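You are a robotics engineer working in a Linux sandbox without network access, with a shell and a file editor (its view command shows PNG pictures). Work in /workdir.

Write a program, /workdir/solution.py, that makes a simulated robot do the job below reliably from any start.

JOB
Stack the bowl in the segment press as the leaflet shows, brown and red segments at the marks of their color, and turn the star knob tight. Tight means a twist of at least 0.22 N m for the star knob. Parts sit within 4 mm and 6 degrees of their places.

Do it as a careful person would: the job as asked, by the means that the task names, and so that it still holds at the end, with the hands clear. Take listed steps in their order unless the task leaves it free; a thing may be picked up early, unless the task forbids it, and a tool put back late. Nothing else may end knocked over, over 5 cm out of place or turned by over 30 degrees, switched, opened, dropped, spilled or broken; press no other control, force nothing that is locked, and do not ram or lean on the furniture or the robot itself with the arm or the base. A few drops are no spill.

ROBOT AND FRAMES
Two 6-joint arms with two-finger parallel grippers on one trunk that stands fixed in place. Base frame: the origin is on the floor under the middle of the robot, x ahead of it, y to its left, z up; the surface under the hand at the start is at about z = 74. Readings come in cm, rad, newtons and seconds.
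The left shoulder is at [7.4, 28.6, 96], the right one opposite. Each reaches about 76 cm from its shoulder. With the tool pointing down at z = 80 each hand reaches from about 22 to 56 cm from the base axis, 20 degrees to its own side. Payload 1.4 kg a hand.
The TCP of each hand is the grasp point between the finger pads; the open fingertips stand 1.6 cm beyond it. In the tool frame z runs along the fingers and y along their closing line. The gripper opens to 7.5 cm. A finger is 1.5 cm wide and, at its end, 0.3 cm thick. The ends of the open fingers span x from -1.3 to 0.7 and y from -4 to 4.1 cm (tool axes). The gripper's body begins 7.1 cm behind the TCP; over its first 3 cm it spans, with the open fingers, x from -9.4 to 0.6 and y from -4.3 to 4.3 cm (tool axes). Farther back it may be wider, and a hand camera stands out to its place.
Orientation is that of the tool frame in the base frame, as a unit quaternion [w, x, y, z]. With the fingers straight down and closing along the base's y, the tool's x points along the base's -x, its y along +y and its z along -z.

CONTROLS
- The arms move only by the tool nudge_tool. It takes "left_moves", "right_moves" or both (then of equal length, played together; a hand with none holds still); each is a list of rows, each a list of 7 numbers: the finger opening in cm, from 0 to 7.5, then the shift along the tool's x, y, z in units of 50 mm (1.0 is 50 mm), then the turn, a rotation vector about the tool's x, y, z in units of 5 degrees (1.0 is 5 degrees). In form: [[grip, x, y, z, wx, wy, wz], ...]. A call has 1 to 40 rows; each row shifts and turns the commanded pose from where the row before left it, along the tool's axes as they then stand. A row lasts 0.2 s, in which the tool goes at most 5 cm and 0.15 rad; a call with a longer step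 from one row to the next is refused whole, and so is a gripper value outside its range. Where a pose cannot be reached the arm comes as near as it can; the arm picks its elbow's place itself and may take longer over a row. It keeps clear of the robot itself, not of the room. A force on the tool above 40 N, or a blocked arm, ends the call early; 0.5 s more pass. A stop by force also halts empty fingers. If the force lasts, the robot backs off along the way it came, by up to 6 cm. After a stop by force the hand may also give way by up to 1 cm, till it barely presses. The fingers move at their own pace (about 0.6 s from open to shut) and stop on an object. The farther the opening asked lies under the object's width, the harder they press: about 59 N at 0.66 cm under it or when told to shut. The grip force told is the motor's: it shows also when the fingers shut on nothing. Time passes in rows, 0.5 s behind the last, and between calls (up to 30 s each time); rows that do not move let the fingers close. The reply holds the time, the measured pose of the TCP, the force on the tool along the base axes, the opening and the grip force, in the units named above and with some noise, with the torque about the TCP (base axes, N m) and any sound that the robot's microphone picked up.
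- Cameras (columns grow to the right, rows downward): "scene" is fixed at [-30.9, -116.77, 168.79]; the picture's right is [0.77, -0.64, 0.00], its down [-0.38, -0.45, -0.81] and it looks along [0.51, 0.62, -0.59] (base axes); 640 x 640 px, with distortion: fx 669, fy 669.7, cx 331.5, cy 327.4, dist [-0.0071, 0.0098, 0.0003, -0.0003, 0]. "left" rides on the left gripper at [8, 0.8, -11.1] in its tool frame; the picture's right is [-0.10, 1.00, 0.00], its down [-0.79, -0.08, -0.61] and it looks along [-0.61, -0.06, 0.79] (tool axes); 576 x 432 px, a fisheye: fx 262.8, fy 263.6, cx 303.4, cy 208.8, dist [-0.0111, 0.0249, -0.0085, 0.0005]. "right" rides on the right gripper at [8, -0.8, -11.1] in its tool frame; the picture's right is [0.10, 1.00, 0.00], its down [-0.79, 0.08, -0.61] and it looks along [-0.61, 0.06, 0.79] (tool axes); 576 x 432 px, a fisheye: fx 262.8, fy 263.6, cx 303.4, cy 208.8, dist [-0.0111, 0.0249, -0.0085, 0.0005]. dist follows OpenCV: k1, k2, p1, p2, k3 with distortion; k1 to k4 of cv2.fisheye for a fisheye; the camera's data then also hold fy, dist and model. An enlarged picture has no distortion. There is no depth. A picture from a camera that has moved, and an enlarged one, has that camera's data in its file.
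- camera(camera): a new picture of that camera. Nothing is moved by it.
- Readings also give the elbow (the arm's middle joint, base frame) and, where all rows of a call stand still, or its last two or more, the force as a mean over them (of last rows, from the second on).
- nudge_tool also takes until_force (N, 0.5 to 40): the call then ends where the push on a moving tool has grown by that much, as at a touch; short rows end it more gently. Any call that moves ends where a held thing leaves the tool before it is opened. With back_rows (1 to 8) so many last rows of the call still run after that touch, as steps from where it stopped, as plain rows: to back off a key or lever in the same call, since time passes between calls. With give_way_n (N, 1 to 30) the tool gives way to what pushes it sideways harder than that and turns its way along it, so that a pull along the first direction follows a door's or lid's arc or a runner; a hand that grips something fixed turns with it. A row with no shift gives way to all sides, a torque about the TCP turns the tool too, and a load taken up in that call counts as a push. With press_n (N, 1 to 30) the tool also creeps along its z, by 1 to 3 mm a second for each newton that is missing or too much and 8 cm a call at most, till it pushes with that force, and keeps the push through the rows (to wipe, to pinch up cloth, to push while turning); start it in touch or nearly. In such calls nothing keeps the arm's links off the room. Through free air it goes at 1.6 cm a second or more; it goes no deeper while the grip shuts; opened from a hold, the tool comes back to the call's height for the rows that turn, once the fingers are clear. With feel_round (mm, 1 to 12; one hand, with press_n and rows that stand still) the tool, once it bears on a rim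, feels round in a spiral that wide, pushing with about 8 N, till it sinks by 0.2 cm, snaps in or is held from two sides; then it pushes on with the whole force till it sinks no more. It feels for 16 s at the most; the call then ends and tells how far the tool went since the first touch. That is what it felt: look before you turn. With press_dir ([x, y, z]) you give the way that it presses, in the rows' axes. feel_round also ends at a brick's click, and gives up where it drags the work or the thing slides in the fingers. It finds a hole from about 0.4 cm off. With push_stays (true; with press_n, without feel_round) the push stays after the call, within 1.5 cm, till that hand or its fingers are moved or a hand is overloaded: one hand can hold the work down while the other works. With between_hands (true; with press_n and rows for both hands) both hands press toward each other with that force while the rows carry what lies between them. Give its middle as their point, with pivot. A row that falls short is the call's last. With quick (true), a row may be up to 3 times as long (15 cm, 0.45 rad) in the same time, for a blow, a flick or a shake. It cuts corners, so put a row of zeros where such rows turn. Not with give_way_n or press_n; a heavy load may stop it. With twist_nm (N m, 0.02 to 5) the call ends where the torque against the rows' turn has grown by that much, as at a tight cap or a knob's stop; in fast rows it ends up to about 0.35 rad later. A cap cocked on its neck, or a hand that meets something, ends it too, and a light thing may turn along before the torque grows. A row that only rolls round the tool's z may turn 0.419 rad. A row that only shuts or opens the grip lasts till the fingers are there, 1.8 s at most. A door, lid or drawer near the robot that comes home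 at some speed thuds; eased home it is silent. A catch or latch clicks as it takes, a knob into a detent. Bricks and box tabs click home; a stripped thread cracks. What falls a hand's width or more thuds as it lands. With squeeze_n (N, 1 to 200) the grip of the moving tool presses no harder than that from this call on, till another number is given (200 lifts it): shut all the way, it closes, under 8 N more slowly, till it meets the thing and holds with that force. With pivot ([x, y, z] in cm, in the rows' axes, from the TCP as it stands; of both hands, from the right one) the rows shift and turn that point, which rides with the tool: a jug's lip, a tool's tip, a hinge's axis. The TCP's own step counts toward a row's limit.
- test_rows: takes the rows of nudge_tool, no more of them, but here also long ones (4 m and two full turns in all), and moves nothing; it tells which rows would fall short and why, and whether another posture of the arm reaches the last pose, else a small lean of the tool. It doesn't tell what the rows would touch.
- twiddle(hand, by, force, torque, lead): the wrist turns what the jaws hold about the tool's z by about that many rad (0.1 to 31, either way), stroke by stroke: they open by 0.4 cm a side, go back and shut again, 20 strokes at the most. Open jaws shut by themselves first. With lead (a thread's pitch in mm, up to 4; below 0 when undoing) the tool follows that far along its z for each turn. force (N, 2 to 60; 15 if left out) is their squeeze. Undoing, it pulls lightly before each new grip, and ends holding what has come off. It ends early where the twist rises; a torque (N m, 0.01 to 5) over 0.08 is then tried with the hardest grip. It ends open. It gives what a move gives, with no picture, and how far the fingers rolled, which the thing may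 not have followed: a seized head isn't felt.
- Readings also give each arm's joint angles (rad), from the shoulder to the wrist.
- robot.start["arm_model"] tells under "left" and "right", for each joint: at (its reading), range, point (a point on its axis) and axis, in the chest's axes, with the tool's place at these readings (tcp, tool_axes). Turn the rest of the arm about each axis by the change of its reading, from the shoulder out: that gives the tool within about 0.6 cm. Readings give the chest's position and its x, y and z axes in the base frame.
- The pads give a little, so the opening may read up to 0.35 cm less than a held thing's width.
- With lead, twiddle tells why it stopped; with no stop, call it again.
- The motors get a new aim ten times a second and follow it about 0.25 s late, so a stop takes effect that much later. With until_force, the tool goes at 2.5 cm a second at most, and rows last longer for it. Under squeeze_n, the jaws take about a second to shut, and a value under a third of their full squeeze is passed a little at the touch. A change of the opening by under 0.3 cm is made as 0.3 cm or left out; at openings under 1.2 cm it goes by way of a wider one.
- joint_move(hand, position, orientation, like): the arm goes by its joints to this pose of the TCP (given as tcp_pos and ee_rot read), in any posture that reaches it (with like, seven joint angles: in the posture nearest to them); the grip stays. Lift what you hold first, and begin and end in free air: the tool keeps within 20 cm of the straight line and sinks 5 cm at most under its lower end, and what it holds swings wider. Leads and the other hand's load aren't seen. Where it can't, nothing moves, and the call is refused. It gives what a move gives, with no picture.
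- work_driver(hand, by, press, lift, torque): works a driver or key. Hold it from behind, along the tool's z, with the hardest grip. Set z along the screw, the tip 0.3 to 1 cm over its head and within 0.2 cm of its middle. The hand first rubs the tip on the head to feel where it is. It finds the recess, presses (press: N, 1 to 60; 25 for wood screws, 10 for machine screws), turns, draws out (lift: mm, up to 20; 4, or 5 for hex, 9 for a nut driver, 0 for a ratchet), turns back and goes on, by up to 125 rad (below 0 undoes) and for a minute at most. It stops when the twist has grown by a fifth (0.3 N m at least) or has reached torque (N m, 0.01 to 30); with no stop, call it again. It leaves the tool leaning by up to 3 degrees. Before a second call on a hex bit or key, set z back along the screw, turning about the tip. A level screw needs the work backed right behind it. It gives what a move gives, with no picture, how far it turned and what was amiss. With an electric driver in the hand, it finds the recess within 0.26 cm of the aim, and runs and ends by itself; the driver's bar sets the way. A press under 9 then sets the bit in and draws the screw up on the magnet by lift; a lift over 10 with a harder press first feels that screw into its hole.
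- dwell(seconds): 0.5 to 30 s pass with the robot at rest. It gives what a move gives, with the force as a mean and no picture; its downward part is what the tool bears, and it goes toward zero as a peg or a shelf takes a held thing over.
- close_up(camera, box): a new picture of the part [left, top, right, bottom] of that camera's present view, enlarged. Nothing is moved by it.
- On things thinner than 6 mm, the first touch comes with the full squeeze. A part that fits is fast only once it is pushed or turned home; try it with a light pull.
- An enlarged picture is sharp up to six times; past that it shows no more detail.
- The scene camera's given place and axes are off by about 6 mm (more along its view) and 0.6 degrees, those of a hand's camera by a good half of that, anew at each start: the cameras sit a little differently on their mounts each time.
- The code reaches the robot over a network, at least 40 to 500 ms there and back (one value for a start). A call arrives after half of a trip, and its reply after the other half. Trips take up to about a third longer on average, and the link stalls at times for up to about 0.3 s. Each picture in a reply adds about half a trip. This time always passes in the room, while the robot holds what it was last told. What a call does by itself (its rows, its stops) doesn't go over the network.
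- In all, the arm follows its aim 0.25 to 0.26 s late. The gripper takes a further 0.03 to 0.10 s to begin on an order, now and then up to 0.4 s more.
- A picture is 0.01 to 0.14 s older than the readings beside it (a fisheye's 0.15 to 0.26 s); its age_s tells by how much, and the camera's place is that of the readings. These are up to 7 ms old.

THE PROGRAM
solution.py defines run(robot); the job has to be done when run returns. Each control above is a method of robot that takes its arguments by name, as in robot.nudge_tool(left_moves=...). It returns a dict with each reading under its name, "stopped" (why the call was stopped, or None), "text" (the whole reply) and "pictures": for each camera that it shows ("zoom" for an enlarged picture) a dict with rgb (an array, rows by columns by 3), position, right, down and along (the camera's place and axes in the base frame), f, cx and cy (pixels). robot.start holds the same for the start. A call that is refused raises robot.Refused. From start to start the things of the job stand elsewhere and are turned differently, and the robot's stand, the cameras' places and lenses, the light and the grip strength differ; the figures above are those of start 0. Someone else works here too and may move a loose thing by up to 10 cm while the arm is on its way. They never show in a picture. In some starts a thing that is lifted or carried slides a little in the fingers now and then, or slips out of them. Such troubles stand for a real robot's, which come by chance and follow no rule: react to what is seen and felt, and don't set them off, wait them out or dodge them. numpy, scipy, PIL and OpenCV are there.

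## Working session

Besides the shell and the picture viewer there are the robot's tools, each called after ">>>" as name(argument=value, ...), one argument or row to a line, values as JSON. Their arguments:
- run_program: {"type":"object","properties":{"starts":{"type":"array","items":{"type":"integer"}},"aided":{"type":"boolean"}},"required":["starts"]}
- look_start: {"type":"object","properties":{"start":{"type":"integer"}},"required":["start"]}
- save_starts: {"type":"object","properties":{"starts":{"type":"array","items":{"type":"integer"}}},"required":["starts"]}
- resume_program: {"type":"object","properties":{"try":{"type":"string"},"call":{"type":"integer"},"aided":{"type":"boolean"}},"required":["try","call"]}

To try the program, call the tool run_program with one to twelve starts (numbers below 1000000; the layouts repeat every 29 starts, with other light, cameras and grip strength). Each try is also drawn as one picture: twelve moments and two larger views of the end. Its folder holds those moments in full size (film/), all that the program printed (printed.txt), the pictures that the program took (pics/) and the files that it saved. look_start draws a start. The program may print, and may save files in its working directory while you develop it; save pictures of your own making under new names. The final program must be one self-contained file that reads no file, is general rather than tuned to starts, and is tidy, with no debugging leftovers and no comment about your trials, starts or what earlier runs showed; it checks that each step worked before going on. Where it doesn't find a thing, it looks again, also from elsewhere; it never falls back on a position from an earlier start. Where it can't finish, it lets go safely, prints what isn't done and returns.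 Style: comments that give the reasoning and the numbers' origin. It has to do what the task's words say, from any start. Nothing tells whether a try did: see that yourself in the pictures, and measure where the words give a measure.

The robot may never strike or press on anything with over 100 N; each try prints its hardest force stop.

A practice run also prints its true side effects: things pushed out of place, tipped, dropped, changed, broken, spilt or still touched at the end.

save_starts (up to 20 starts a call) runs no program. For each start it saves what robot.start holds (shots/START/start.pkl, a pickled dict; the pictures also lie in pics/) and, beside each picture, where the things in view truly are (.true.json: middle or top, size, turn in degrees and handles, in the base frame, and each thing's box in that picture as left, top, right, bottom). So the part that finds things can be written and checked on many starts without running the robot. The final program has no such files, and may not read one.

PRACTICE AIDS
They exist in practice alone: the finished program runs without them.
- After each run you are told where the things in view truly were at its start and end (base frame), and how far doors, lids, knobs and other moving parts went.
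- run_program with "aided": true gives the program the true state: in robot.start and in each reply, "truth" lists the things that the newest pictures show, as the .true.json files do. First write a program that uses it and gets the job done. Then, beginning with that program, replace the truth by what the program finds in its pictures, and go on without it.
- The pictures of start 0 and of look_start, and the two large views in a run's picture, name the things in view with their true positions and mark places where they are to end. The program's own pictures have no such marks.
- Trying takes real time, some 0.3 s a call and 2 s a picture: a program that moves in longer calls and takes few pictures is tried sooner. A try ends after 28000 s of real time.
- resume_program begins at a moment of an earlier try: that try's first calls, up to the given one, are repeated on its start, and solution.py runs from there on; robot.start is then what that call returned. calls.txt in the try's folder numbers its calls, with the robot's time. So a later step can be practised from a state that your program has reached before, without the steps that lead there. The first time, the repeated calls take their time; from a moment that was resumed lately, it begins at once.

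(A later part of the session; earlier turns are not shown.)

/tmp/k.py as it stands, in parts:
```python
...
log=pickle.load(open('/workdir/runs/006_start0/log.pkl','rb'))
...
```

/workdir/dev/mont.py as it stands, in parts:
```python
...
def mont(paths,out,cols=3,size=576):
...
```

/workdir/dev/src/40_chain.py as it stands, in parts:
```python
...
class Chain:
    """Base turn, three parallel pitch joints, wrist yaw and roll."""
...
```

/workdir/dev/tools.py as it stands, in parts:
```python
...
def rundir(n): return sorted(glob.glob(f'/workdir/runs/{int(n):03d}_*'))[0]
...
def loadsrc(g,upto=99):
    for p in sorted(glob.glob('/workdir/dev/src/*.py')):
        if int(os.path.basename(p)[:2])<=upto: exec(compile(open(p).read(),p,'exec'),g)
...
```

```bash
cd /workdir; cat dev/tools.py dev/ba.py dev/pressfit.py dev/mont.py; cat solution.py
```

```text
import glob, json, pickle, sys, os
import numpy as np, cv2
from PIL import Image
np.set_printoptions(suppress=True,linewidth=180,precision=3)
def rundir(n): return sorted(glob.glob(f'/workdir/runs/{int(n):03d}_*'))[0]
def loadpic(path):
    d=json.load(open(path[:-4]+'.json')); d={k:(np.array(v) if isinstance(v,list) else v) for k,v in d.items()}
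    d['rgb']=np.array(Image.open(path).convert('RGB')); d['path']=path; return d
def pic(run,n): return loadpic(glob.glob(f'{rundir(run)}/pics/{n:03d}_*.png')[0])
def zooms(run): return [loadpic(p) for p in sorted(glob.glob(f'{rundir(run)}/pics/*_zoom.png'))]
def loadsrc(g,upto=99):
    for p in sorted(glob.glob('/workdir/dev/src/*.py')):
        if int(os.path.basename(p)[:2])<=upto: exec(compile(open(p).read(),p,'exec'),g)
from mont import mont
"""offline: fit shape parameters + one pose per view"""
from tools import *
loadsrc(globals(),39)
def draw(view,shape,T,hiders=(),im=None,col=(0,255,255)):
    im=view.rgb.copy() if im is None else im
    o=Outline(view,shape,T,hiders,most=5000)
    for u in o.pixels: cv2.circle(im,(int(round(u[0]*8)),int(round(u[1]*8))),5,col,-1,cv2.LINE_AA,shift=3)
    return im
def darkmask(v,thr=62):
    g=cv2.GaussianBlur(v.rgb,(0,0),2).astype(int); m=((g.max(2)<thr)&(g.max(2)-g.min(2)<14)).astype(np.uint8)
    m=cv2.morphologyEx(m,cv2.MORPH_OPEN,np.ones((9,9))); v.blind=cv2.dilate(m,np.ones((13,13)))
def bundle(make,par,free,views,Ts,widths=(3,2,1.5,1,1,1),spread=None,hiders=None,verbose=True):
    par=dict(par); Ts=list(Ts); pri=list(Ts)
    for width in widths:
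        sh=make(par); dsh=[]
        for k in free:
            q=dict(par); q[k]+=1e-4; s2=make(q)
            if len(s2.points)!=len(sh.points): q[k]-=2e-4; s2=make(q); dsh.append((sh.points-s2.points)/1e-4)
            else: dsh.append((s2.points-sh.points)/1e-4)
        n=len(free)+6*len(views); data=[]
        for i,(v,T) in enumerate(zip(views,Ts)):
            o=Outline(v,sh,T,hiders[i] if hiders else (),most=4000); off,w=o.edges(int(2.5*width)+2); J6=o.jacobian()
            J=np.zeros((len(o),n)); J[:,len(free)+6*i:len(free)+6*i+6]=J6
            for j,d in enumerate(dsh): J[:,j]=(J6[:,:3]*(d[o.index]@T[:3,:3].T)).sum(1)
            data.append((J,off,w))
        J=np.vstack([d[0] for d in data]); off=np.vstack([d[1] for d in data]); w=np.vstack([d[2] for d in data])
        st=np.zeros(n); K=np.r_[np.full(len(free),1.0),np.tile(1/np.square(spread if spread is not None else [3,3,3,.2,.2,.2]),len(views))]
        pull=np.r_[np.zeros(len(free)),np.concatenate([gap(T,P) for T,P in zip(Ts,pri)])]
        for _ in range(10):
            near=w*np.exp(-.5*((off-(J@st)[:,None])/width)**2); tot=near.sum(1); tg=(near*off).sum(1)/np.maximum(tot,1e-9); tr=.2*tot/(tot+.25)/width**2
            H=J.T@(tr[:,None]*J)+np.diag(K); st=np.linalg.solve(H,J.T@(tr*tg)+K*pull)
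        for j,k in enumerate(free): par[k]+=st[j]
        Ts=[nudged(T,st[len(free)+6*i:len(free)+6*i+6]) for i,T in enumerate(Ts)]
    sd=np.sqrt(np.diag(np.linalg.inv(H)))
    if verbose:
        print(' '.join(f'{k}={par[k]:.3f}({sd[j]:.3f})' for j,k in enumerate(free)))
        print('match',(w*(np.abs(off-(J@st)[:,None])<1.6)).max(1).mean())
    return par,Ts
from ba import *
def make(p,full=True):
    E=[];S=[]
    sq=rectangle(-9.5,9.5,-9.5,9.5); E+=prism_edges(sq,p['h0'],p['hb']); S.append(prism_corners(sq,0,p['hb']))
    pl=regular(p['rp'],48); E+=prism_edges(pl,p['hb'],p['hp']); S.append(prism_corners(pl,p['hb'],p['hp']))
    rod=regular(p['rr'],16); E+=prism_edges(rod,p['hi'],p['top']-.2); S.append(prism_corners(rod,p['hi'],p['top']))
    for k in range(12):
        T=spin(Z*k*30*DEG)
        f=rectangle(p['f0'],p['f1'],-p['fw'],p['fw'])
        if full: E+=placed(T,painted(f,p['hf']))
        S.append(carry(T,prism_corners(f,p['hp'],p['hf'])))
        if k%2==0:
            E+=placed(T,painted(rectangle(p['m0'],p['m1'],-p['mw'],p['mw']),p['hp']+.01))
            E+=placed(T,painted(rectangle(p['n0'],p['n1'],-p['nw'],p['nw']),p['hf']+.01))
    bo=regular(p['ri']/np.cos(15*DEG),12,15*DEG); S.append(prism_corners(bo,p['hp'],p['hi']))
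    if full: E+=painted(bo,p['hi'])
    for x in(-1,1):
        for y in(-1,1):
            E+=placed(shift([x*p['bx'],y*p['bx'],0]),painted(regular(p['br'],6),p['bh']))
    return Shape(E,S)
par=dict(h0=0.,hb=1.95,hp=2.6,rp=9.4,rr=.49,top=15.7,hi=2.98,hf=3.2,f0=8.0,f1=8.89,fw=1.93,m0=5.95,m1=7.33,mw=1.0,n0=8.17,n1=8.73,nw=1.3,ri=5.37,bx=8.25,br=.6,bh=2.37)
Tt=pose(turn(Z*90*DEG),[38.7,-20,75.5])
import sys
from PIL import Image, ImageDraw
def mont(paths,out,cols=3,size=576):
    rows=(len(paths)+cols-1)//cols
    W=Image.new('RGB',(cols*size,rows*size))
    for j,p in enumerate(paths):
        im=Image.open(p).convert('RGB') if isinstance(p,str) else Image.fromarray(p)
        s=size/max(im.size); im=im.resize((int(im.size[0]*s),int(im.size[1]*s)),Image.LANCZOS)
        if isinstance(p,str): ImageDraw.Draw(im).text((3,3),p.split('/')[-1],fill=(0,255,255))
        W.paste(im,((j%cols)*size,(j//cols)*size))
    W.save(out)
if __name__=='__main__':
    import glob
    run,cols,size=sys.argv[1],int(sys.argv[2]),int(sys.argv[3])
    d=glob.glob(f'/workdir/runs/{run}*')[0]
    mont([glob.glob(f'{d}/pics/{int(i):03d}_*.png')[0] for i in sys.argv[4:]],'/tmp/a.png',cols,size)
import numpy as np, time, json, pickle, os, sys
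from scipy.spatial.transform import Rotation as Rot
def quat2R(q): return Rot.from_quat([q[1],q[2],q[3],q[0]]).as_matrix()
def R2quat(R):
    q=Rot.from_matrix(R).as_quat(); return [float(q[3]),float(q[0]),float(q[1]),float(q[2])]
def rv(v): return Rot.from_rotvec(v).as_matrix()
def logR(R): return Rot.from_matrix(R).as_rotvec()
DOWN=np.diag([-1.,1,-1])
def down(yaw,pitch=0,roll=0): return rv([0,0,np.radians(yaw)])@DOWN@rv([0,np.radians(pitch),0])@rv([np.radians(roll),0,0])
LOG=[]
def rec(tag,r,**kw):
    d={k:v for k,v in r.items() if k not in('pictures','truth')}
    d['tag']=tag; d.update(kw); d['pics']=list(r.get('pictures',{}).keys()); d['wall']=time.time()
    LOG.append(d); pickle.dump(LOG,open('log.pkl','wb'))
class A:
    def __init__(s,robot,side):
        s.robot=robot; s.side=side; r=robot.start
        s.p=np.array(r[side+'_tcp_pos']); s.R=quat2R(r[side+'_ee_rot']); s.g=7.5
    def rows(s,p,R,step=3.0,ang=0.12,g=None):
        if g is not None: s.g=g
        p=np.array(p,float); w=logR(s.R.T@R)
        n=int(max(1,np.ceil(np.linalg.norm(p-s.p)/step),np.ceil(np.linalg.norm(w)/ang)))
        out=[]; d=(p-s.p)/n; Rc=s.R
        for i in range(n):
            out.append([s.g]+list(map(float,Rc.T@d/5))+list(map(float,np.degrees(w/n)/5)))
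            Rc=Rc@rv(w/n)
        s.p=p; s.R=R
        return out
    def go(s,p,R,still=0,step=3.0,ang=0.12,g=None,tag='go',**kw):
        rows=s.rows(p,R,step,ang,g)+[[s.g,0,0,0,0,0,0]]*still
        t=time.time()
        r=s.robot.nudge_tool(**{s.side+'_moves':rows},**kw)
        rec(tag,r,side=s.side,cp=s.p.copy(),cR=s.R.copy(),n=len(rows))
        e=np.array(r[s.side+'_tcp_pos'])-s.p; er=np.degrees(logR(quat2R(r[s.side+'_ee_rot'])@s.R.T))
        print(tag,s.side,'t',r['t'],'n',len(rows),'err',e.round(2),er.round(1),'F',r[s.side+'_force'],r['stopped'],list(r['pictures']),'wall %.1f'%(time.time()-t))
        return r
IDX=[0,1,3,4,5,6]
def rodr(w):
    th=np.linalg.norm(w)
    K=np.array([[0,-w[2],w[1]],[w[2],0,-w[0]],[-w[1],w[0],0]])
    if th<1e-9: return np.eye(3)+K
    return np.eye(3)+np.sin(th)/th*K+(1-np.cos(th))/th**2*K@K
class Kin:
    def __init__(s,start,side):
        m=start['arm_model'][side]; c=np.array(start['chest position'])
        s.at=np.array(m['at'])[IDX]; s.rng=np.array(m['range'])[IDX]
        s.pt=np.array(m['point'])[IDX]+c; s.ax=np.array(m['axis'])[IDX]; s.ax/=np.linalg.norm(s.ax,axis=1)[:,None]
        s.p0=np.array(m['tcp'])+c; s.R0=Rot.from_matrix(np.array(m['tool_axes']).T).as_matrix()
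    def fk(s,q,jac=False):
        R=np.eye(3); t=np.zeros(3); A=[];P=[]
        for i in range(6):
            A.append(R@s.ax[i]); P.append(R@s.pt[i]+t)
            Ri=rodr(s.ax[i]*(q[i]-s.at[i])); t=t+R@(s.pt[i]-Ri@s.pt[i]); R=R@Ri
        p=R@s.p0+t; Rt=R@s.R0
        if not jac: return p,Rt
        A=np.array(A);P=np.array(P)
        return p,Rt,np.vstack([np.cross(A,p-P).T,A.T])
    def ik(s,p,R,q0=None,clip=False):
        q=np.array(s.at if q0 is None else q0,float)
        for it in range(60):
            pc,Rc,J=s.fk(q,True)
            e=np.r_[p-pc,20*logR(R@Rc.T)]; J=J.copy(); J[3:]*=20
            if np.linalg.norm(e)<1e-4: break
            d=np.linalg.solve(J.T@J+0.3*np.eye(6),J.T@e); q+=d*min(1,0.4/np.abs(d).max())
        return q,np.linalg.norm(e)
    def margin(s,q): return np.minimum(q-s.rng[:,0],s.rng[:,1]-q).min()
def fish(pic,Pc):
    Pc=np.atleast_2d(Pc); r=np.hypot(Pc[:,0],Pc[:,1]); th=np.arctan2(r,Pc[:,2]); k=pic['dist']
    td=th*(1+k[0]*th**2+k[1]*th**4+k[2]*th**6+k[3]*th**8)
    return np.c_[pic['cx']+pic['f']*td*Pc[:,0]/r,pic['cy']+pic['fy']*td*Pc[:,1]/r]
def campose(robot,side,r):
    s=robot.start; c=s['pictures'][side]; R0=quat2R(s[side+'_ee_rot'])
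    Rc=R0.T@np.array([c['right'],c['down'],c['along']]).T; pc=R0.T@(c['position']-s[side+'_tcp_pos'])
    R=quat2R(r[side+'_ee_rot']); return np.array(r[side+'_tcp_pos'])+R@pc,R@Rc
def shot(robot,side,r,c,rad,tag='shot',pad=12):
    p,R=campose(robot,side,r); d=np.array([[1,0,0],[-1,0,0],[0,1,0],[0,-1,0],[.7,.7,0],[-.7,.7,0],[.7,-.7,0],[-.7,-.7,0]])*rad
    uv=fish(robot.start['pictures'][side],(np.array(c)+d-p)@R)
    lo=np.maximum(uv.min(0)-pad,0); hi=np.minimum(uv.max(0)+pad,[576,432])
    z=robot.close_up(camera=side,box=[float(lo[0]),float(lo[1]),float(hi[0]),float(hi[1])])
    rec(tag,r,side=side,shot=robot._n); print(tag,robot._n,lo.round(),hi.round(),z['text'][:10])
    return z
def jrows(a,K,qs):
    out=[]
    for q in qs:
        p,R=K.fk(q); out.append([a.g]+list(map(float,a.R.T@(p-a.p)/5))+list(map(float,np.degrees(logR(a.R.T@R))/5))); a.p=p; a.R=R
    return out
def jgo(a,K,qs,tag,**kw):
    r=a.robot.nudge_tool(**{a.side+'_moves':jrows(a,K,qs)},**kw)
    q=np.array(r[a.side+'_joint angles'])[IDX]
    qf,_=K.ik(np.array(r[a.side+'_tcp_pos']),quat2R(r[a.side+'_ee_rot']),q)
    rec(tag,r,side=a.side,qc=np.array(qs[-1]),q=q,qf=qf)
    return r,q
def sshot(robot,c,rad):
    s=robot.start['pictures']['scene']; d=np.array(c)-s['position']; z=d@s['along']
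    u=s['cx']+s['f']*(d@s['right'])/z; v=s['cy']+s['f']*(d@s['down'])/z; h=rad*s['f']/z
    return robot.close_up(camera='scene',box=[float(u-h),float(v-h),float(u+h),float(v+h)])
def run(robot):
    np.set_printoptions(suppress=True,linewidth=200)
    R=A(robot,'right'); L=A(robot,'left'); K=Kin(robot.start,'right'); KL=Kin(robot.start,'left')
    r=L.go([28,38,98],down(0))
    C=np.array([38.7,-20,78])
    r=R.go([27,-20,95],down(0)); r=R.go([27,-20,90],down(0),still=2)
    q0,_=K.ik(R.p,R.R,K.at); 
    d=np.array([7,22,15,16,15,16])*1e-3; sg=np.array([1,1,-1,1,1,1])
    def jg(qs,tag,qt):
        r,q=jgo(R,K,qs,tag); qf=LOG[-1]['qf']; pt,Rt=K.fk(qt)
        print(tag,((qf-qt)*1000).round(),(np.array(r['right_tcp_pos'])-pt).round(2),r['t']); return qf
    for name,amps in (('A',[a*(-1)**i for i,a in enumerate(np.linspace(2.2,0,12))]),('B',np.repeat([2,-1.6,1.3,-1.1,0.9,-0.6,0],2)),('C',[a*(-1)**i for i,a in enumerate(np.linspace(1.5,0.5,7))]+[0])):
      for trial in range(4):
        qt=q0+np.random.uniform(-.015,.015,6)
        q=jg([qt+d*sg*a for a in amps],'dither'+name,qt)
    for trial in range(16):
        dq=np.random.uniform(-1,1,6)*(0.02 if trial<8 else 0.006)
        qt=q+dq; print((dq*1000).round(),end='')
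        q=jg([qt+d*np.sign(dq)]*2,'inv',qt)
    for trial in range(8):
        qt=q0+np.random.uniform(-.01,.01,6)
        q=jg([qt-d*sg*1.0,qt-d*sg*2.0,qt-d*sg*2.0,qt,qt+d*sg*.5,qt+d*sg*.8,qt+d*sg,qt+d*sg],'oneway',qt)
    # gripper from outside
    r=R.go([30,-20,96],down(0)); 
    r=R.go([30,-42,92],down(0),still=1); sshot(robot,R.p+[2,0,7],13)
    r=R.go([30,-42,92],down(45),still=1); sshot(robot,R.p+[2,0,7],13)
    r=R.go([33,-42,92],down(-40),still=1); sshot(robot,R.p+[2,0,7],13)
    r=R.go([36,-42,96],down(-40,-35),still=1); sshot(robot,R.p+[-2,2,6],13)
    r=R.go([36,-42,96],down(-40,-35),still=4,g=2.4); sshot(robot,R.p+[-2,2,6],13)
    r=R.go([30,-42,96],down(45,0,-30),still=1); sshot(robot,R.p+[0,2,6],13)
    for g in (7.5,5,3.5,2.4,1.3,0):
        r=R.go([30,-45,94],down(0),still=4,g=g); print(r['right_opening']); robot.close_up(camera='right',box=[170,140,440,330])
    r=robot.joint_move(hand='right',position=[32,-42,92],orientation=R2quat(down(10))); print(r['text'])
    R.p=np.array([32,-42,92.]); R.R=down(10)
    r=R.go(R.p,R.R,still=1); r=R.go(R.p+[0,0,3],R.R,still=1);  r=R.go(R.p+[0,0,-3],R.R,still=1)
```

View /workdir/start0/pics/000_scene.png

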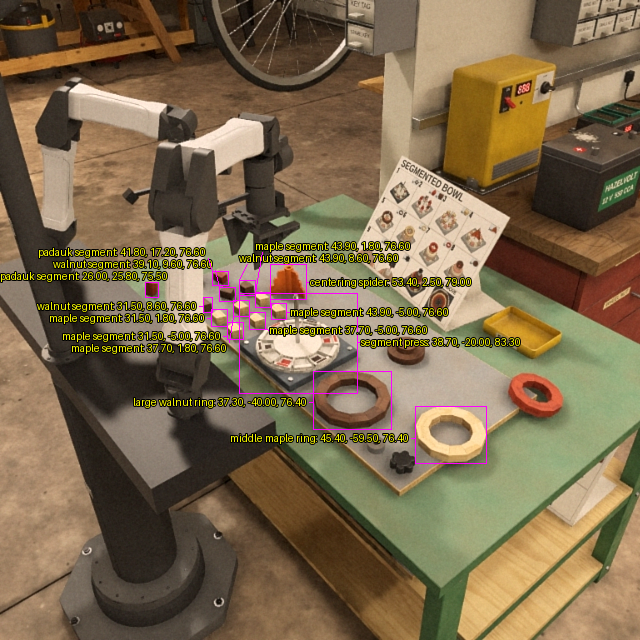

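```bash
cd /workdir; python3 dev/mont.py 004 2 640 2 3 4 5; ls runs/004_start3/pics | head -40; cat runs/004_start3/pics/002_zoom.json
```

```text
000_left.json
000_left.png
000_right.json
000_right.png
000_scene.json
000_scene.png
001_zoom.json
001_zoom.png
002_zoom.json
002_zoom.png
003_zoom.json
003_zoom.png
004_zoom.json
004_zoom.png
005_zoom.json
005_zoom.png
006_zoom.json
006_zoom.png
007_zoom.json
007_zoom.png
008_zoom.json
008_zoom.png
{"position": [1.21, -21.48, 228.73], "right": [0.0647, -0.9979, 0.0], "down": [-0.9709, -0.063, -0.2311], "along": [0.2306, 0.015, -0.9729], "f": 4249.8, "cx": 701.3, "cy": 1425.3, "age_s": 0.066}
```

View /tmp/a.png

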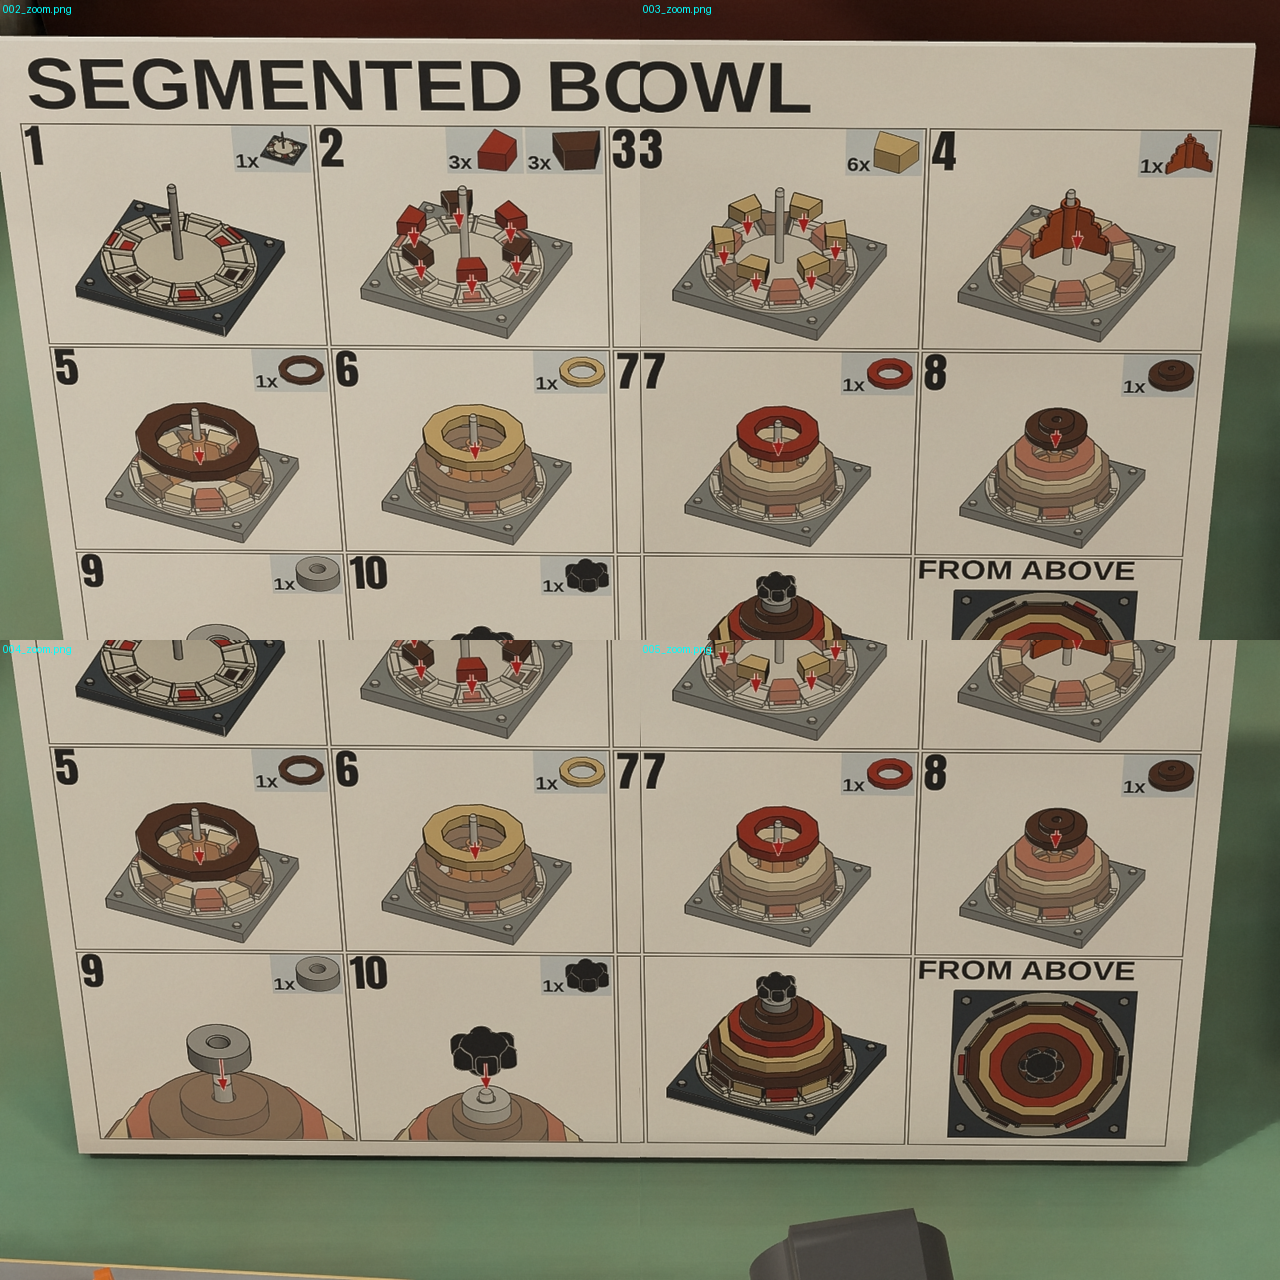

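```bash
cd /workdir; python3 -c "
from PIL import Image
a=Image.open('runs/004_start3/pics/005_zoom.png')
b=Image.open('runs/004_start3/pics/003_zoom.png')
W=Image.new('RGB',(1600,1400))
W.paste(a.crop((300,340,510,510)).resize((840,680),Image.LANCZOS),(0,0))
W.paste(a.crop((15,320,255,505)).resize((760,586),Image.LANCZOS),(840,0))
W.paste(b.crop((310,170,545,345)).resize((940,700),Image.LANCZOS),(0,700))
W.paste(a.crop((40,155,245,310)).resize((660,500),Image.LANCZOS),(940,700))
W.save('/tmp/a.png')"
```

```text
(no output)
```

View /tmp/a.png

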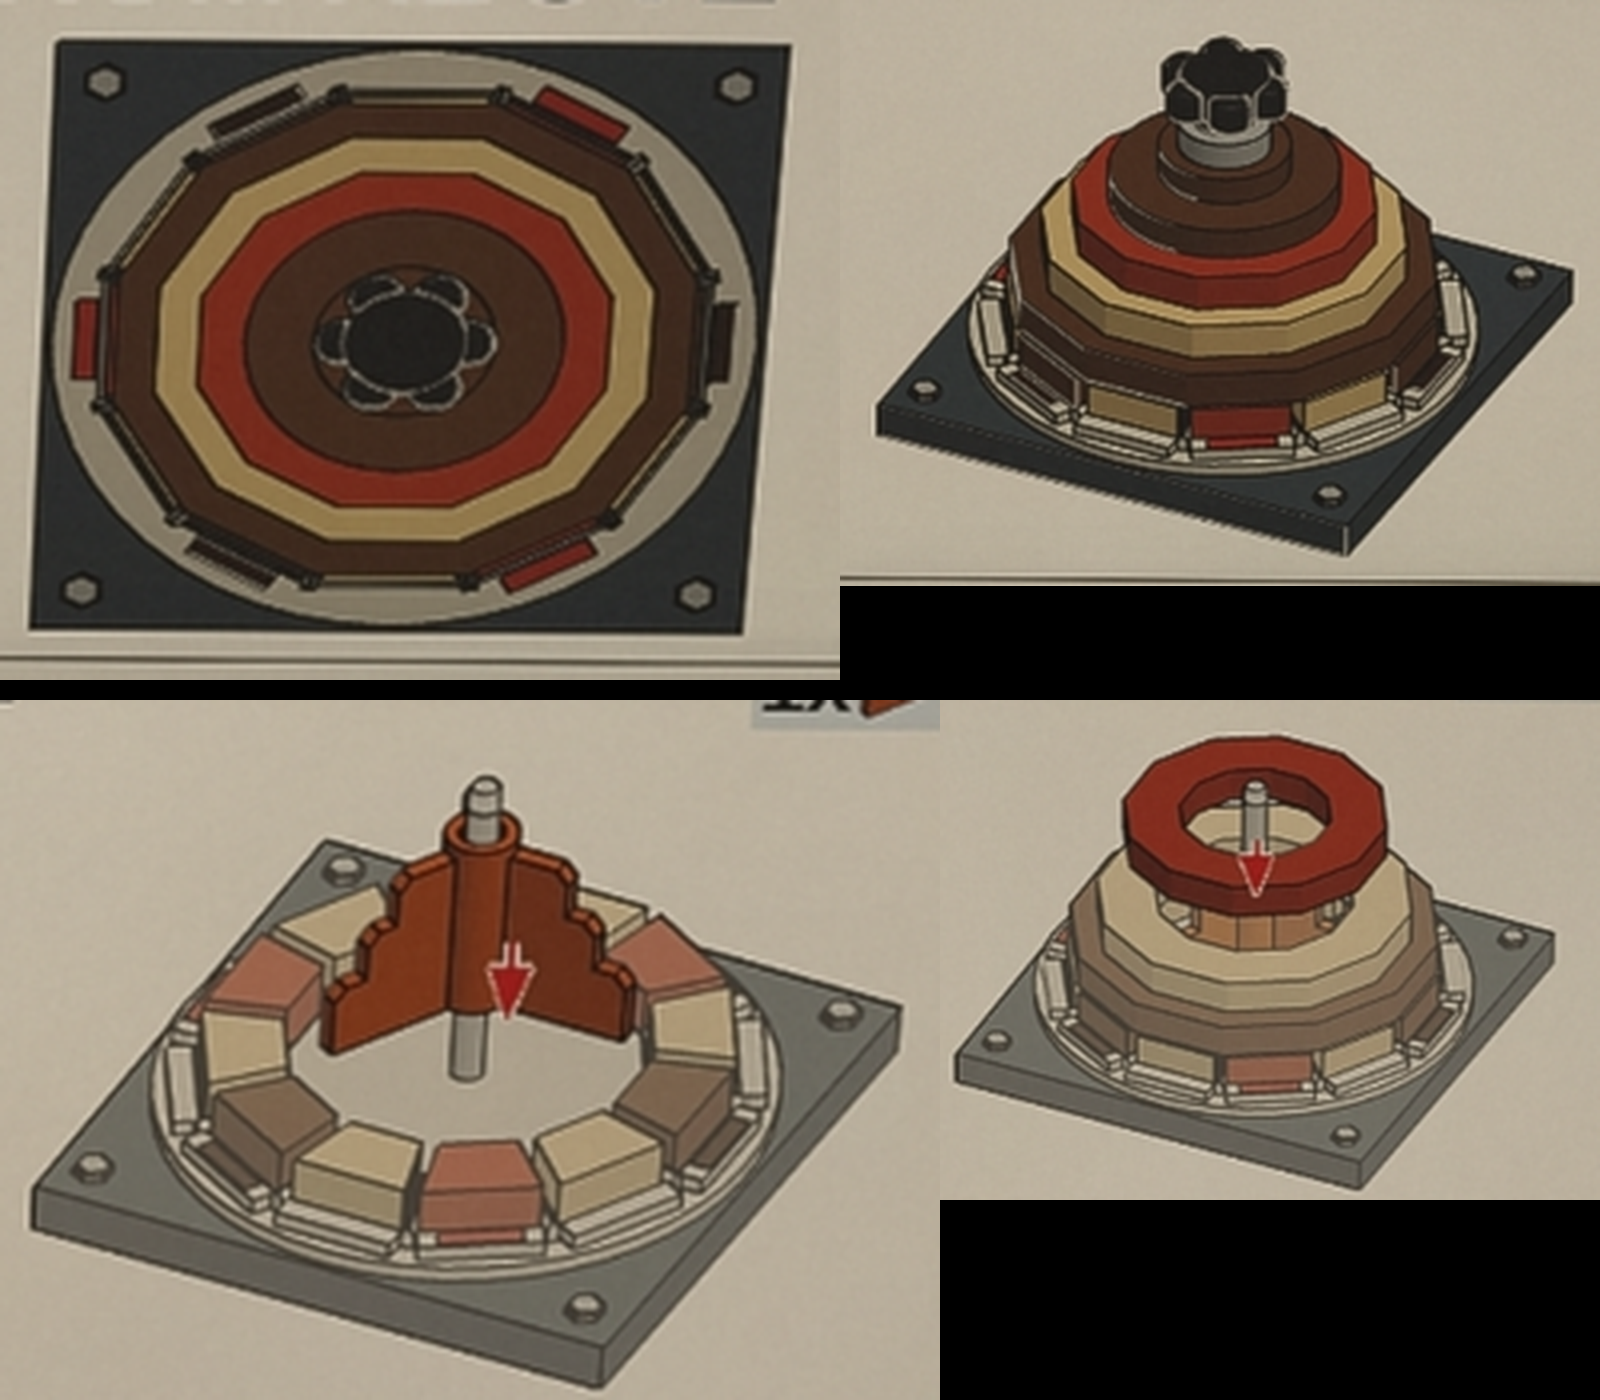

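```bash
cd /workdir
ls runs/008_start0/pics/*zoom.png | tr '\n' ' '; python3 - <<'E'
import sys; sys.path.insert(0,'/workdir/dev')
from tools import *
import glob
z=sorted(glob.glob('/workdir/runs/008_start0/pics/*_zoom.png'))
mont(z[:6],'/tmp/a.png',3,560); mont(z[6:12],'/tmp/b.png',3,500)
E
```

```text
runs/008_start0/pics/054_zoom.png runs/008_start0/pics/057_zoom.png runs/008_start0/pics/059_zoom.png runs/008_start0/pics/062_zoom.png runs/008_start0/pics/064_zoom.png runs/008_start0/pics/067_zoom.png runs/008_start0/pics/069_zoom.png runs/008_start0/pics/072_zoom.png runs/008_start0/pics/074_zoom.png runs/008_start0/pics/076_zoom.png runs/008_start0/pics/079_zoom.png runs/008_start0/pics/081_zoom.png 
```

View /tmp/a.png

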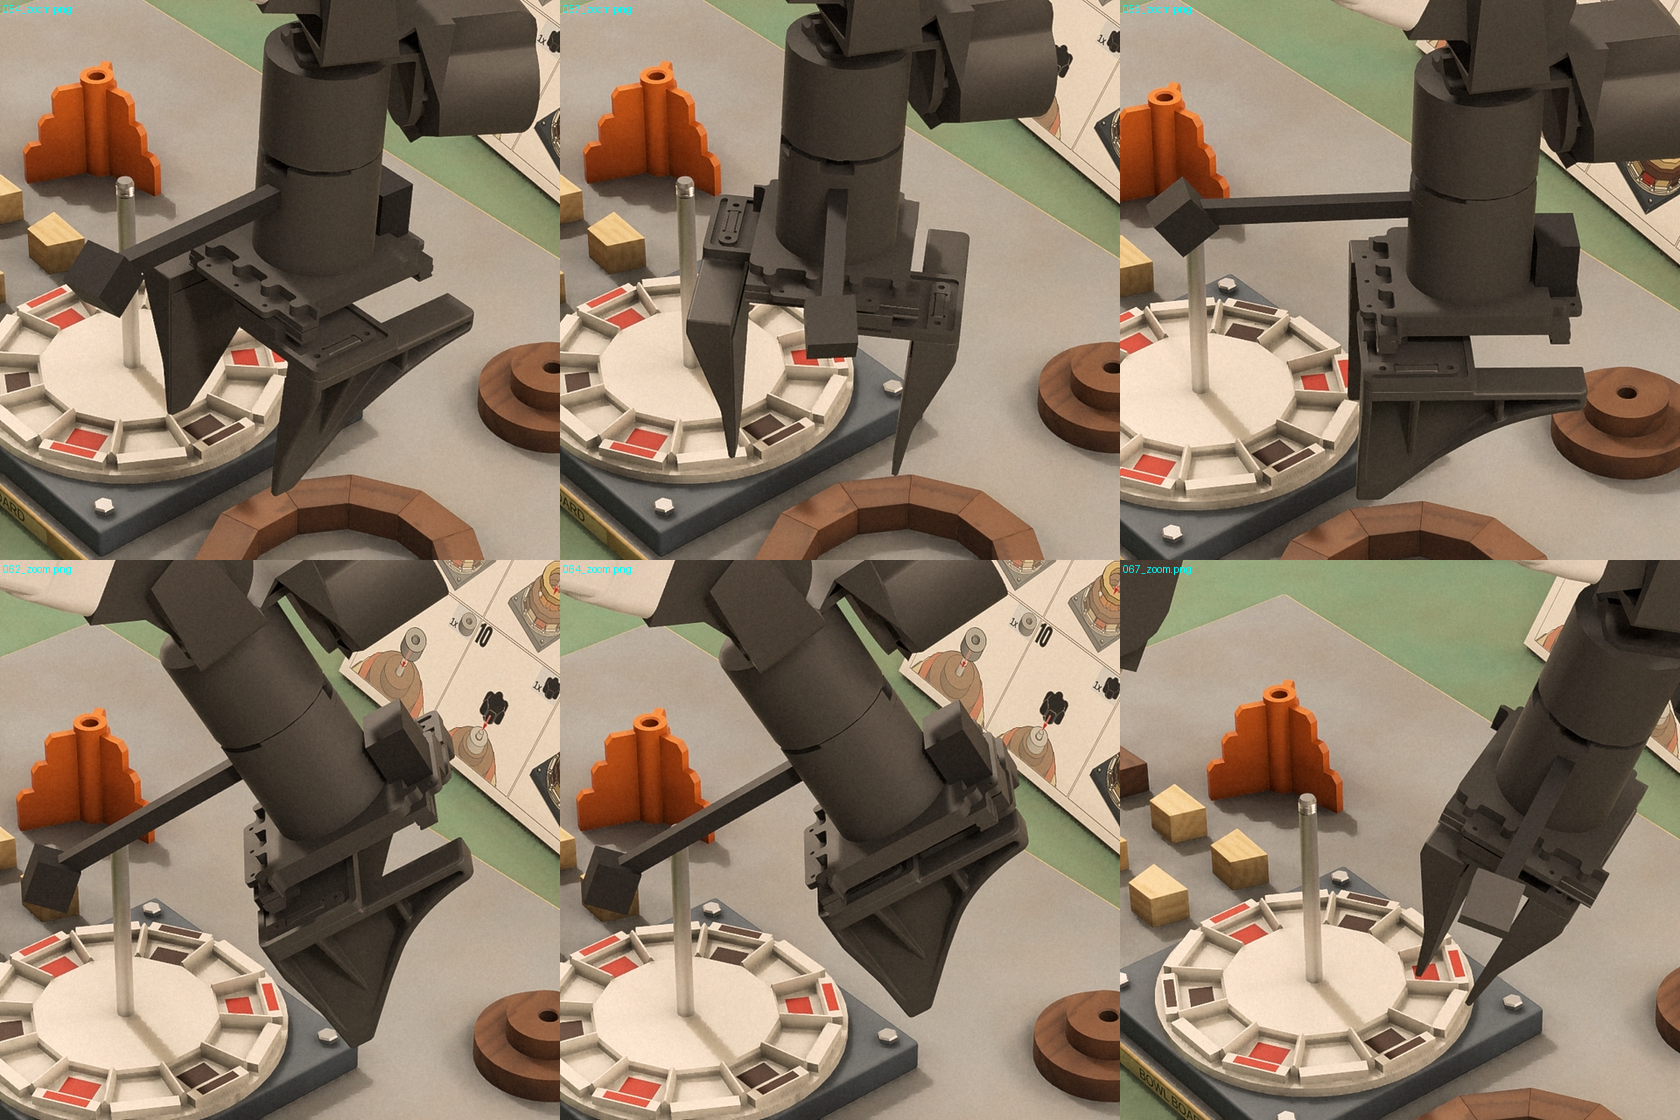

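View /tmp/b.png

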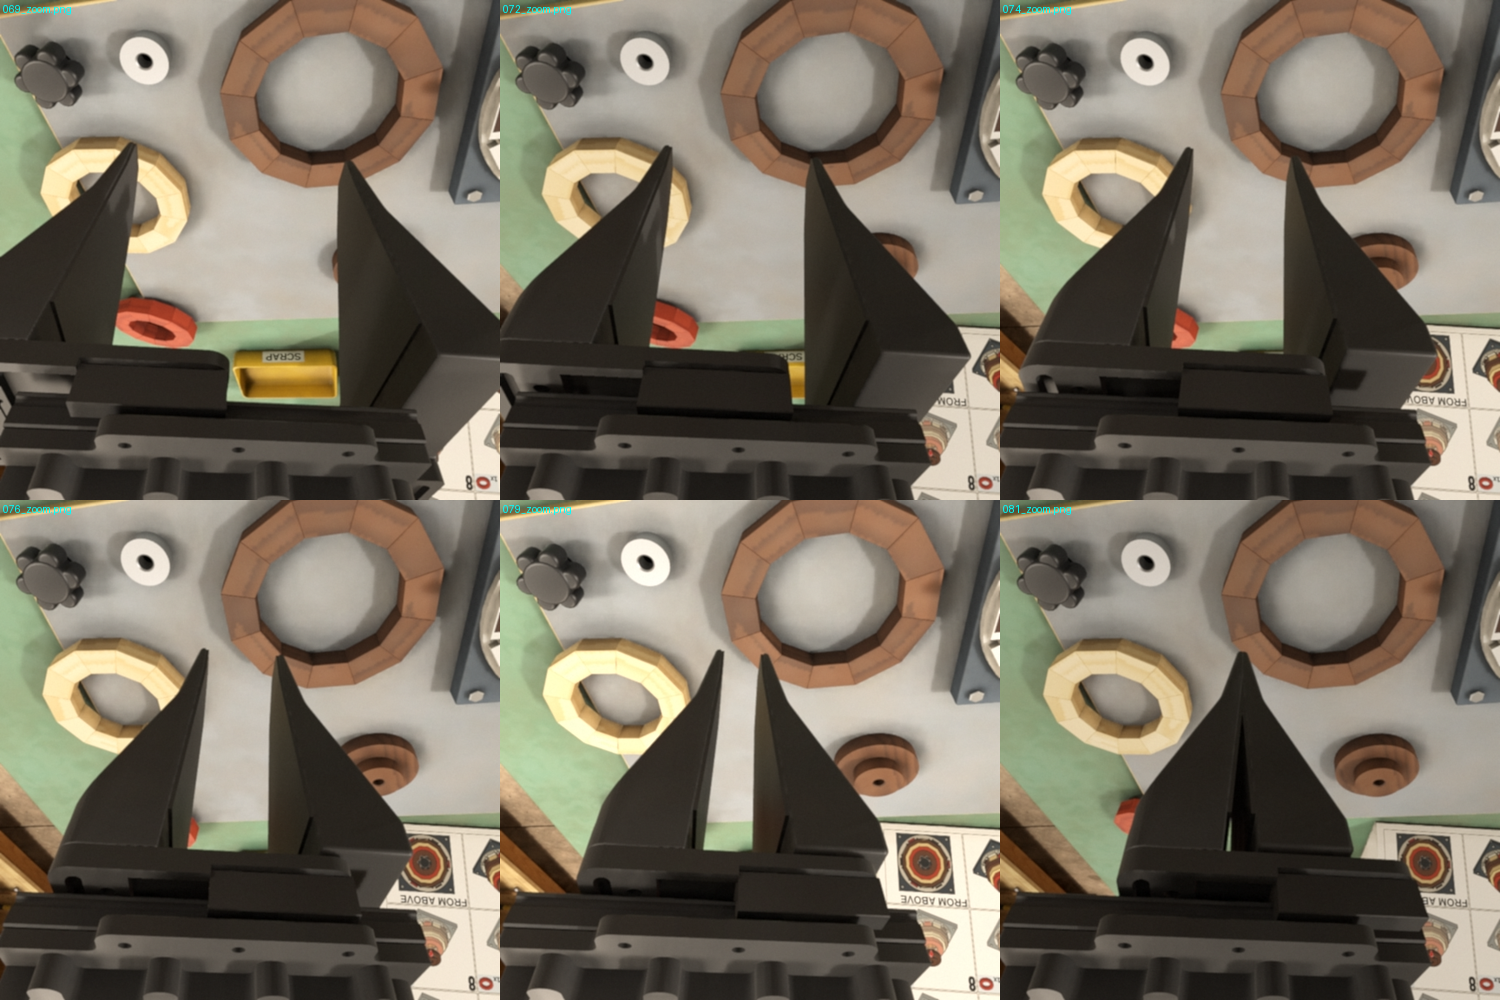

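```bash
cd /workdir; python3 - <<'E'
import sys; sys.path.insert(0,'/workdir/dev')
from tools import *
loadsrc(globals())
for k in range(29):
    s=pickle.load(open(f'shots/{k}/start.pkl','rb'))
    T={}
    for f in glob.glob(f'shots/{k}/pics/*.true.json'):
        j=json.load(open(f))
        if k==0 and 'scene' in f: print(str(j)[:600])
    c=s['pictures']['scene']
    print(k,np.round(c['position']),s['left_tcp_pos'],s['right_tcp_pos'],s['chest position'],s['chest axes'][0])
s=pickle.load(open(f'shots/0/start.pkl','rb')); print(s.keys()); print({k:v for k,v in s['pictures']['left'].items() if k!='rgb'})
ch=Chain(s,'right'); print(ch.points,ch.axes,ch.at,ch.low,ch.high,ch.tool,sep='\n')
E
tail -12 runs/008_start0/printed.txt; tail -5 runs/008_start0/calls.txt
```

```text
{'time_s': 0.0, 'things': [{'name': 'segment press', 'centre': [38.7, -20.0, 83.3], 'size': [19.0, 19.0, 15.7], 'yaw': -90.0, 'tilt': 0, 'foot_top_z': [75.5, 91.2], 'box': [239, 293, 357, 393]}, {'name': 'maple segment', 'centre': [31.5, -5.0, 76.6], 'size': [3.7, 2.4, 2.2], 'yaw': -95.0, 'tilt': 0, 'foot_top_z': [75.5, 77.7], 'box': [227, 322, 243, 339]}, {'name': 'walnut segment', 'centre': [31.5, 8.6, 76.6], 'size': [3.7, 2.4, 2.2], 'yaw': -88.0, 'tilt': 0, 'foot_top_z': [75.5, 77.7], 'box': [203, 297, 212, 312]}, {'name': 'maple segment', 'centre': [31.5, 1.8, 76.6], 'size': [3.7, 2.4, 2.2
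0 [ -31. -117.  169.] [26.51, 5.93, 98.07] [29.71, -14.98, 102.18] [0.01, 0.0, 96.01] [1.0, 0.0004, 0.0]
1 [-26. 104. 197.] [26.64, 7.47, 97.94] [23.11, -49.83, 97.59] [0.0, -0.0, 96.01] [1.0, 0.0, 0.0]
2 [ 11. -62. 218.] [31.69, 11.59, 97.84] [23.62, -49.16, 97.63] [-0.01, -0.02, 96.01] [1.0, 0.0, 0.0]
3 [  1. -21. 229.] [26.23, 6.64, 100.4] [32.1, -23.31, 97.79] [0.03, -0.01, 95.99] [1.0, 0.0, 0.0]
4 [ 17. -60. 218.] [26.01, 8.14, 101.83] [35.07, -26.02, 97.85] [-0.01, 0.01, 96.0] [1.0, 0.0, 0.0]
5 [ 29. 132. 180.] [27.4, 2.81, 98.04] [30.55, -25.14, 101.06] [0.02, -0.0, 96.0] [1.0, 0.0, 0.0]
6 [ 18.  11. 195.] [28.68, 42.33, 97.67] [32.77, -22.53, 101.13] [-0.01, -0.01, 95.99] [1.0, 0.0, 0.0]
7 [ 21.  56. 189.] [15.57, 53.9, 97.52] [39.88, -30.22, 88.36] [-0.0, -0.02, 96.01] [1.0, 0.0, 0.0]
8 [ 30.  15. 196.] [28.08, 43.43, 101.37] [23.66, -48.43, 103.04] [-0.0, -0.0, 96.01] [1.0, 0.0, 0.0]
9 [ 15.  36. 194.] [15.61, 54.0, 97.57] [26.91, 4.49, 98.0] [-0.01, -0.02, 96.01] [1.0, 0.0, 0.0]
10 [ 36.  69. 145.] [26.39, 7.72, 97.91] [23.99, -49.0, 97.58] [-0.02, 0.0, 96.0] [1.0, 0.0004, 0.0]
11 [  5. -43. 188.] [26.08, 7.56, 102.0] [32.85, -22.67, 100.3] [0.01, 0.02, 96.0] [1.0, 0.0, 0.0]
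12 [ -2. -14. 186.] [26.6, 4.76, 98.02] [30.12, -13.95, 102.18] [0.0, -0.01, 96.02] [1.0, 0.0, 0.0]
13 [ 25. -54. 187.] [31.98, 9.92, 98.13] [23.83, -48.63, 97.44] [0.02, -0.02, 95.99] [1.0, 0.0004, 0.0]
14 [  4. -28. 223.] [27.04, 5.18, 97.93] [32.76, -32.88, 97.77] [0.01, 0.02, 96.0] [1.0, 0.0, 0.0]
15 [ 17.  21. 192.] [15.74, 53.16, 99.66] [39.84, -30.25, 88.27] [-0.01, -0.01, 96.0] [1.0, 0.0, 0.0]
16 [  1. -90. 155.] [26.02, 7.61, 101.48] [32.67, -22.25, 97.88] [-0.01, -0.01, 95.99] [1.0, 0.0, 0.0]
17 [ -4. -42. 221.] [31.73, 11.07, 97.79] [23.38, -49.43, 97.6] [0.0, 0.01, 96.01] [1.0, 0.0004, 0.0]
18 [ 25. -46. 191.] [31.76, 10.37, 97.94] [24.61, -48.21, 97.52] [-0.01, 0.0, 95.99] [1.0, 0.0004, 0.0]
19 [ 27.  63. 192.] [15.56, 53.89, 97.49] [26.74, 2.78, 98.11] [0.01, -0.01, 95.98] [1.0, 0.0, 0.0]
20 [  4. -92. 159.] [27.26, 3.22, 98.08] [33.68, -27.09, 98.03] [-0.01, 0.0, 96.0] [1.0, 0.0, 0.0]
21 [ 13. -33. 190.] [25.93, 8.9, 101.24] [31.51, -23.91, 97.92] [0.01, -0.0, 96.0] [1.0, 0.0004, 0.0]
22 [  6. -18. 183.] [26.85, 6.53, 98.06] [32.11, -23.25, 100.94] [0.0, -0.02, 96.0] [1.0, 0.0, 0.0]
23 [ -6. -82. 157.] [26.47, 5.76, 101.51] [32.03, -23.39, 97.73] [-0.02, -0.0, 96.0] [1.0, 0.0, 0.0]
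24 [ 33. -14. 190.] [26.69, 7.02, 97.93] [30.7, -12.71, 100.09] [-0.01, 0.0, 96.01] [1.0, 0.0, 0.0]
25 [ 20. -42. 195.] [26.7, 7.0, 97.99] [31.06, -24.76, 97.86] [-0.01, 0.01, 95.98] [1.0, 0.0004, 0.0]
26 [ 10. -30. 195.] [27.15, -0.82, 98.08] [34.11, -33.43, 97.91] [0.01, -0.02, 95.99] [1.0, 0.0, 0.0]
27 [ 28. 134. 186.] [26.31, 8.46, 102.59] [28.52, -17.21, 101.13] [0.0, 0.01, 95.98] [1.0, 0.0, 0.0]
28 [ -5. -95. 149.] [26.88, 6.22, 97.89] [31.22, -24.23, 97.78] [-0.0, -0.01, 96.0] [1.0, 0.0004, 0.0]
dict_keys(['stopped', 'text', 't', 'left_tcp_pos', 'left_ee_rot', 'left_force', 'left_torque', 'left_opening', 'left_gripper_force', 'left_joint angles', 'left_elbow', 'right_tcp_pos', 'right_ee_rot', 'right_force', 'right_torque', 'right_opening', 'right_gripper_force', 'right_joint angles', 'right_elbow', 'chest position', 'chest axes', 'pictures', 'arm_model'])
{'position': array([ 18.38,   7.15, 109.13]), 'right': array([ 0.111,  0.994, -0.028]), 'down': array([ 0.784, -0.07 ,  0.617]), 'along': array([ 0.611, -0.09 , -0.787]), 'f': 262.8, 'cx': 303.4, 'cy': 208.8, 'fy': 263.6, 'dist': array([-0.011,  0.025, -0.009,  0.001]), 'model': 'fisheye', 'age_s': 0.224}
[[  6.022 -29.998  91.92 ]
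 [  7.792 -29.067  96.01 ]
 [ 12.051 -26.835 121.97 ]
 [ 34.076 -15.286 126.21 ]
 [ 37.635 -13.425 118.84 ]
 [ 34.136 -15.186 115.28 ]]
[[ 0.     0.     1.   ]
 [-0.464  0.886  0.   ]
 [-0.464  0.886  0.   ]
 [-0.464  0.886  0.   ]
 [-0.886 -0.464 -0.009]
 [-0.     0.02  -1.   ]]
[0.483 0.183 1.459 1.491 1.553 0.471]
[-2.583 -1.536  0.035 -1.536  0.035 -2.059]
[3.019 2.059 3.054 1.536 3.107 2.059]
[[ -1.     -0.012  -0.     29.726]
 [ -0.012   1.      0.02  -14.988]
 [  0.      0.02   -1.    102.18 ]
 [  0.      0.      0.      1.   ]]
right_ee_rot: [0.005, -0.06, 0.998, -0.009]
right_force: [-5.2, 2.6, -3.0]
right_torque: [-0.12, -0.07, -0.04]
right_opening: 0.0
right_gripper_force: 45.2
right_joint angles: [-0.361, 0.206, 0.0, 1.843, 1.077, 1.583, -0.482]
right_elbow: [12.92, -32.62, 121.78]
chest position: [0.01, 0.0, 96.01]
chest axes: [[1.0, 0.0, 0.0], [0.0, 1.0, 0.0], [0.0, 0.0, 1.0]]
go right t 105.0 n 2 err [-0.33 -0.18 -0.1 ] [-0.9 -0.2 -0.9] F [-6.8, 2.7, -2.7] None [] wall 0.6
go right t 106.0 n 2 err [-0.04 -0.28 -0.51] [-0.7  0.1 -0.9] F [-2.2, 0.5, -2.6] None [] wall 0.6
go right t 107.0 n 2 err [-0.18 -0.24  0.75] [-0.8 -0.1 -0.8] F [0.7, -1.1, 3.2] None [] wall 0.6
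64 103.1 s close_up
65 104.0 s joint_move
66 105.0 s nudge_tool
67 106.0 s nudge_tool
68 107.0 s nudge_tool
```

```bash
cd /workdir; cat >> dev/tools.py <<'E'
def truth_of(k):
    out={}
    for f in glob.glob(f'/workdir/shots/{k%29}/pics/*.true.json'):
        for t in json.load(open(f))['things']: out[(t['name'],tuple(t['centre']))]=t
    return list(out.values())
def runlog(run): return pickle.load(open(rundir(run)+'/log.pkl','rb'))
E
python3 - <<'E'
import sys; sys.path.insert(0,'/workdir/dev')
from tools import *
im=np.full((700,1600,3),255,np.uint8)
col={'segment press':(0,0,255),'maple segment':(200,170,60),'walnut segment':(90,50,20),'padauk segment':(255,0,0),'centering spider':(255,130,0),'large walnut ring':(90,50,20),'middle maple ring':(200,170,60)}
def px(x,y): return int(800-y*9),int(690-x*8.5)
for x in range(0,81,10): cv2.line(im,px(x,-90),px(x,90),(220,220,220)); cv2.putText(im,str(x),px(x,88),0,.5,(0,0,0))
for y in range(-80,81,10): cv2.line(im,px(0,y),px(80,y),(220,220,220)); cv2.putText(im,str(y),px(1,y),0,.5,(0,0,0))
for k in range(29):
    T=truth_of(k)
    for t in T:
        x,y,z=t['centre']; big='ring' in t['name'] or 'press' in t['name']
        cv2.circle(im,px(x,y),9 if big else 4,col[t['name']],1 if big else -1)
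        if t['tilt']>3 or 'spider' in t['name'] or k in(7,9,15,19): cv2.putText(im,str(k),px(x,y-.6),0,.35,(0,0,0))
for s in(-30,30):
    for r in (49,57,67): cv2.ellipse(im,px(6,s),(r*9,int(r*8.5)),0,0,360,(0,200,0))
Image.fromarray(im).save('/tmp/a.png')
E
```

```text
(no output)
```

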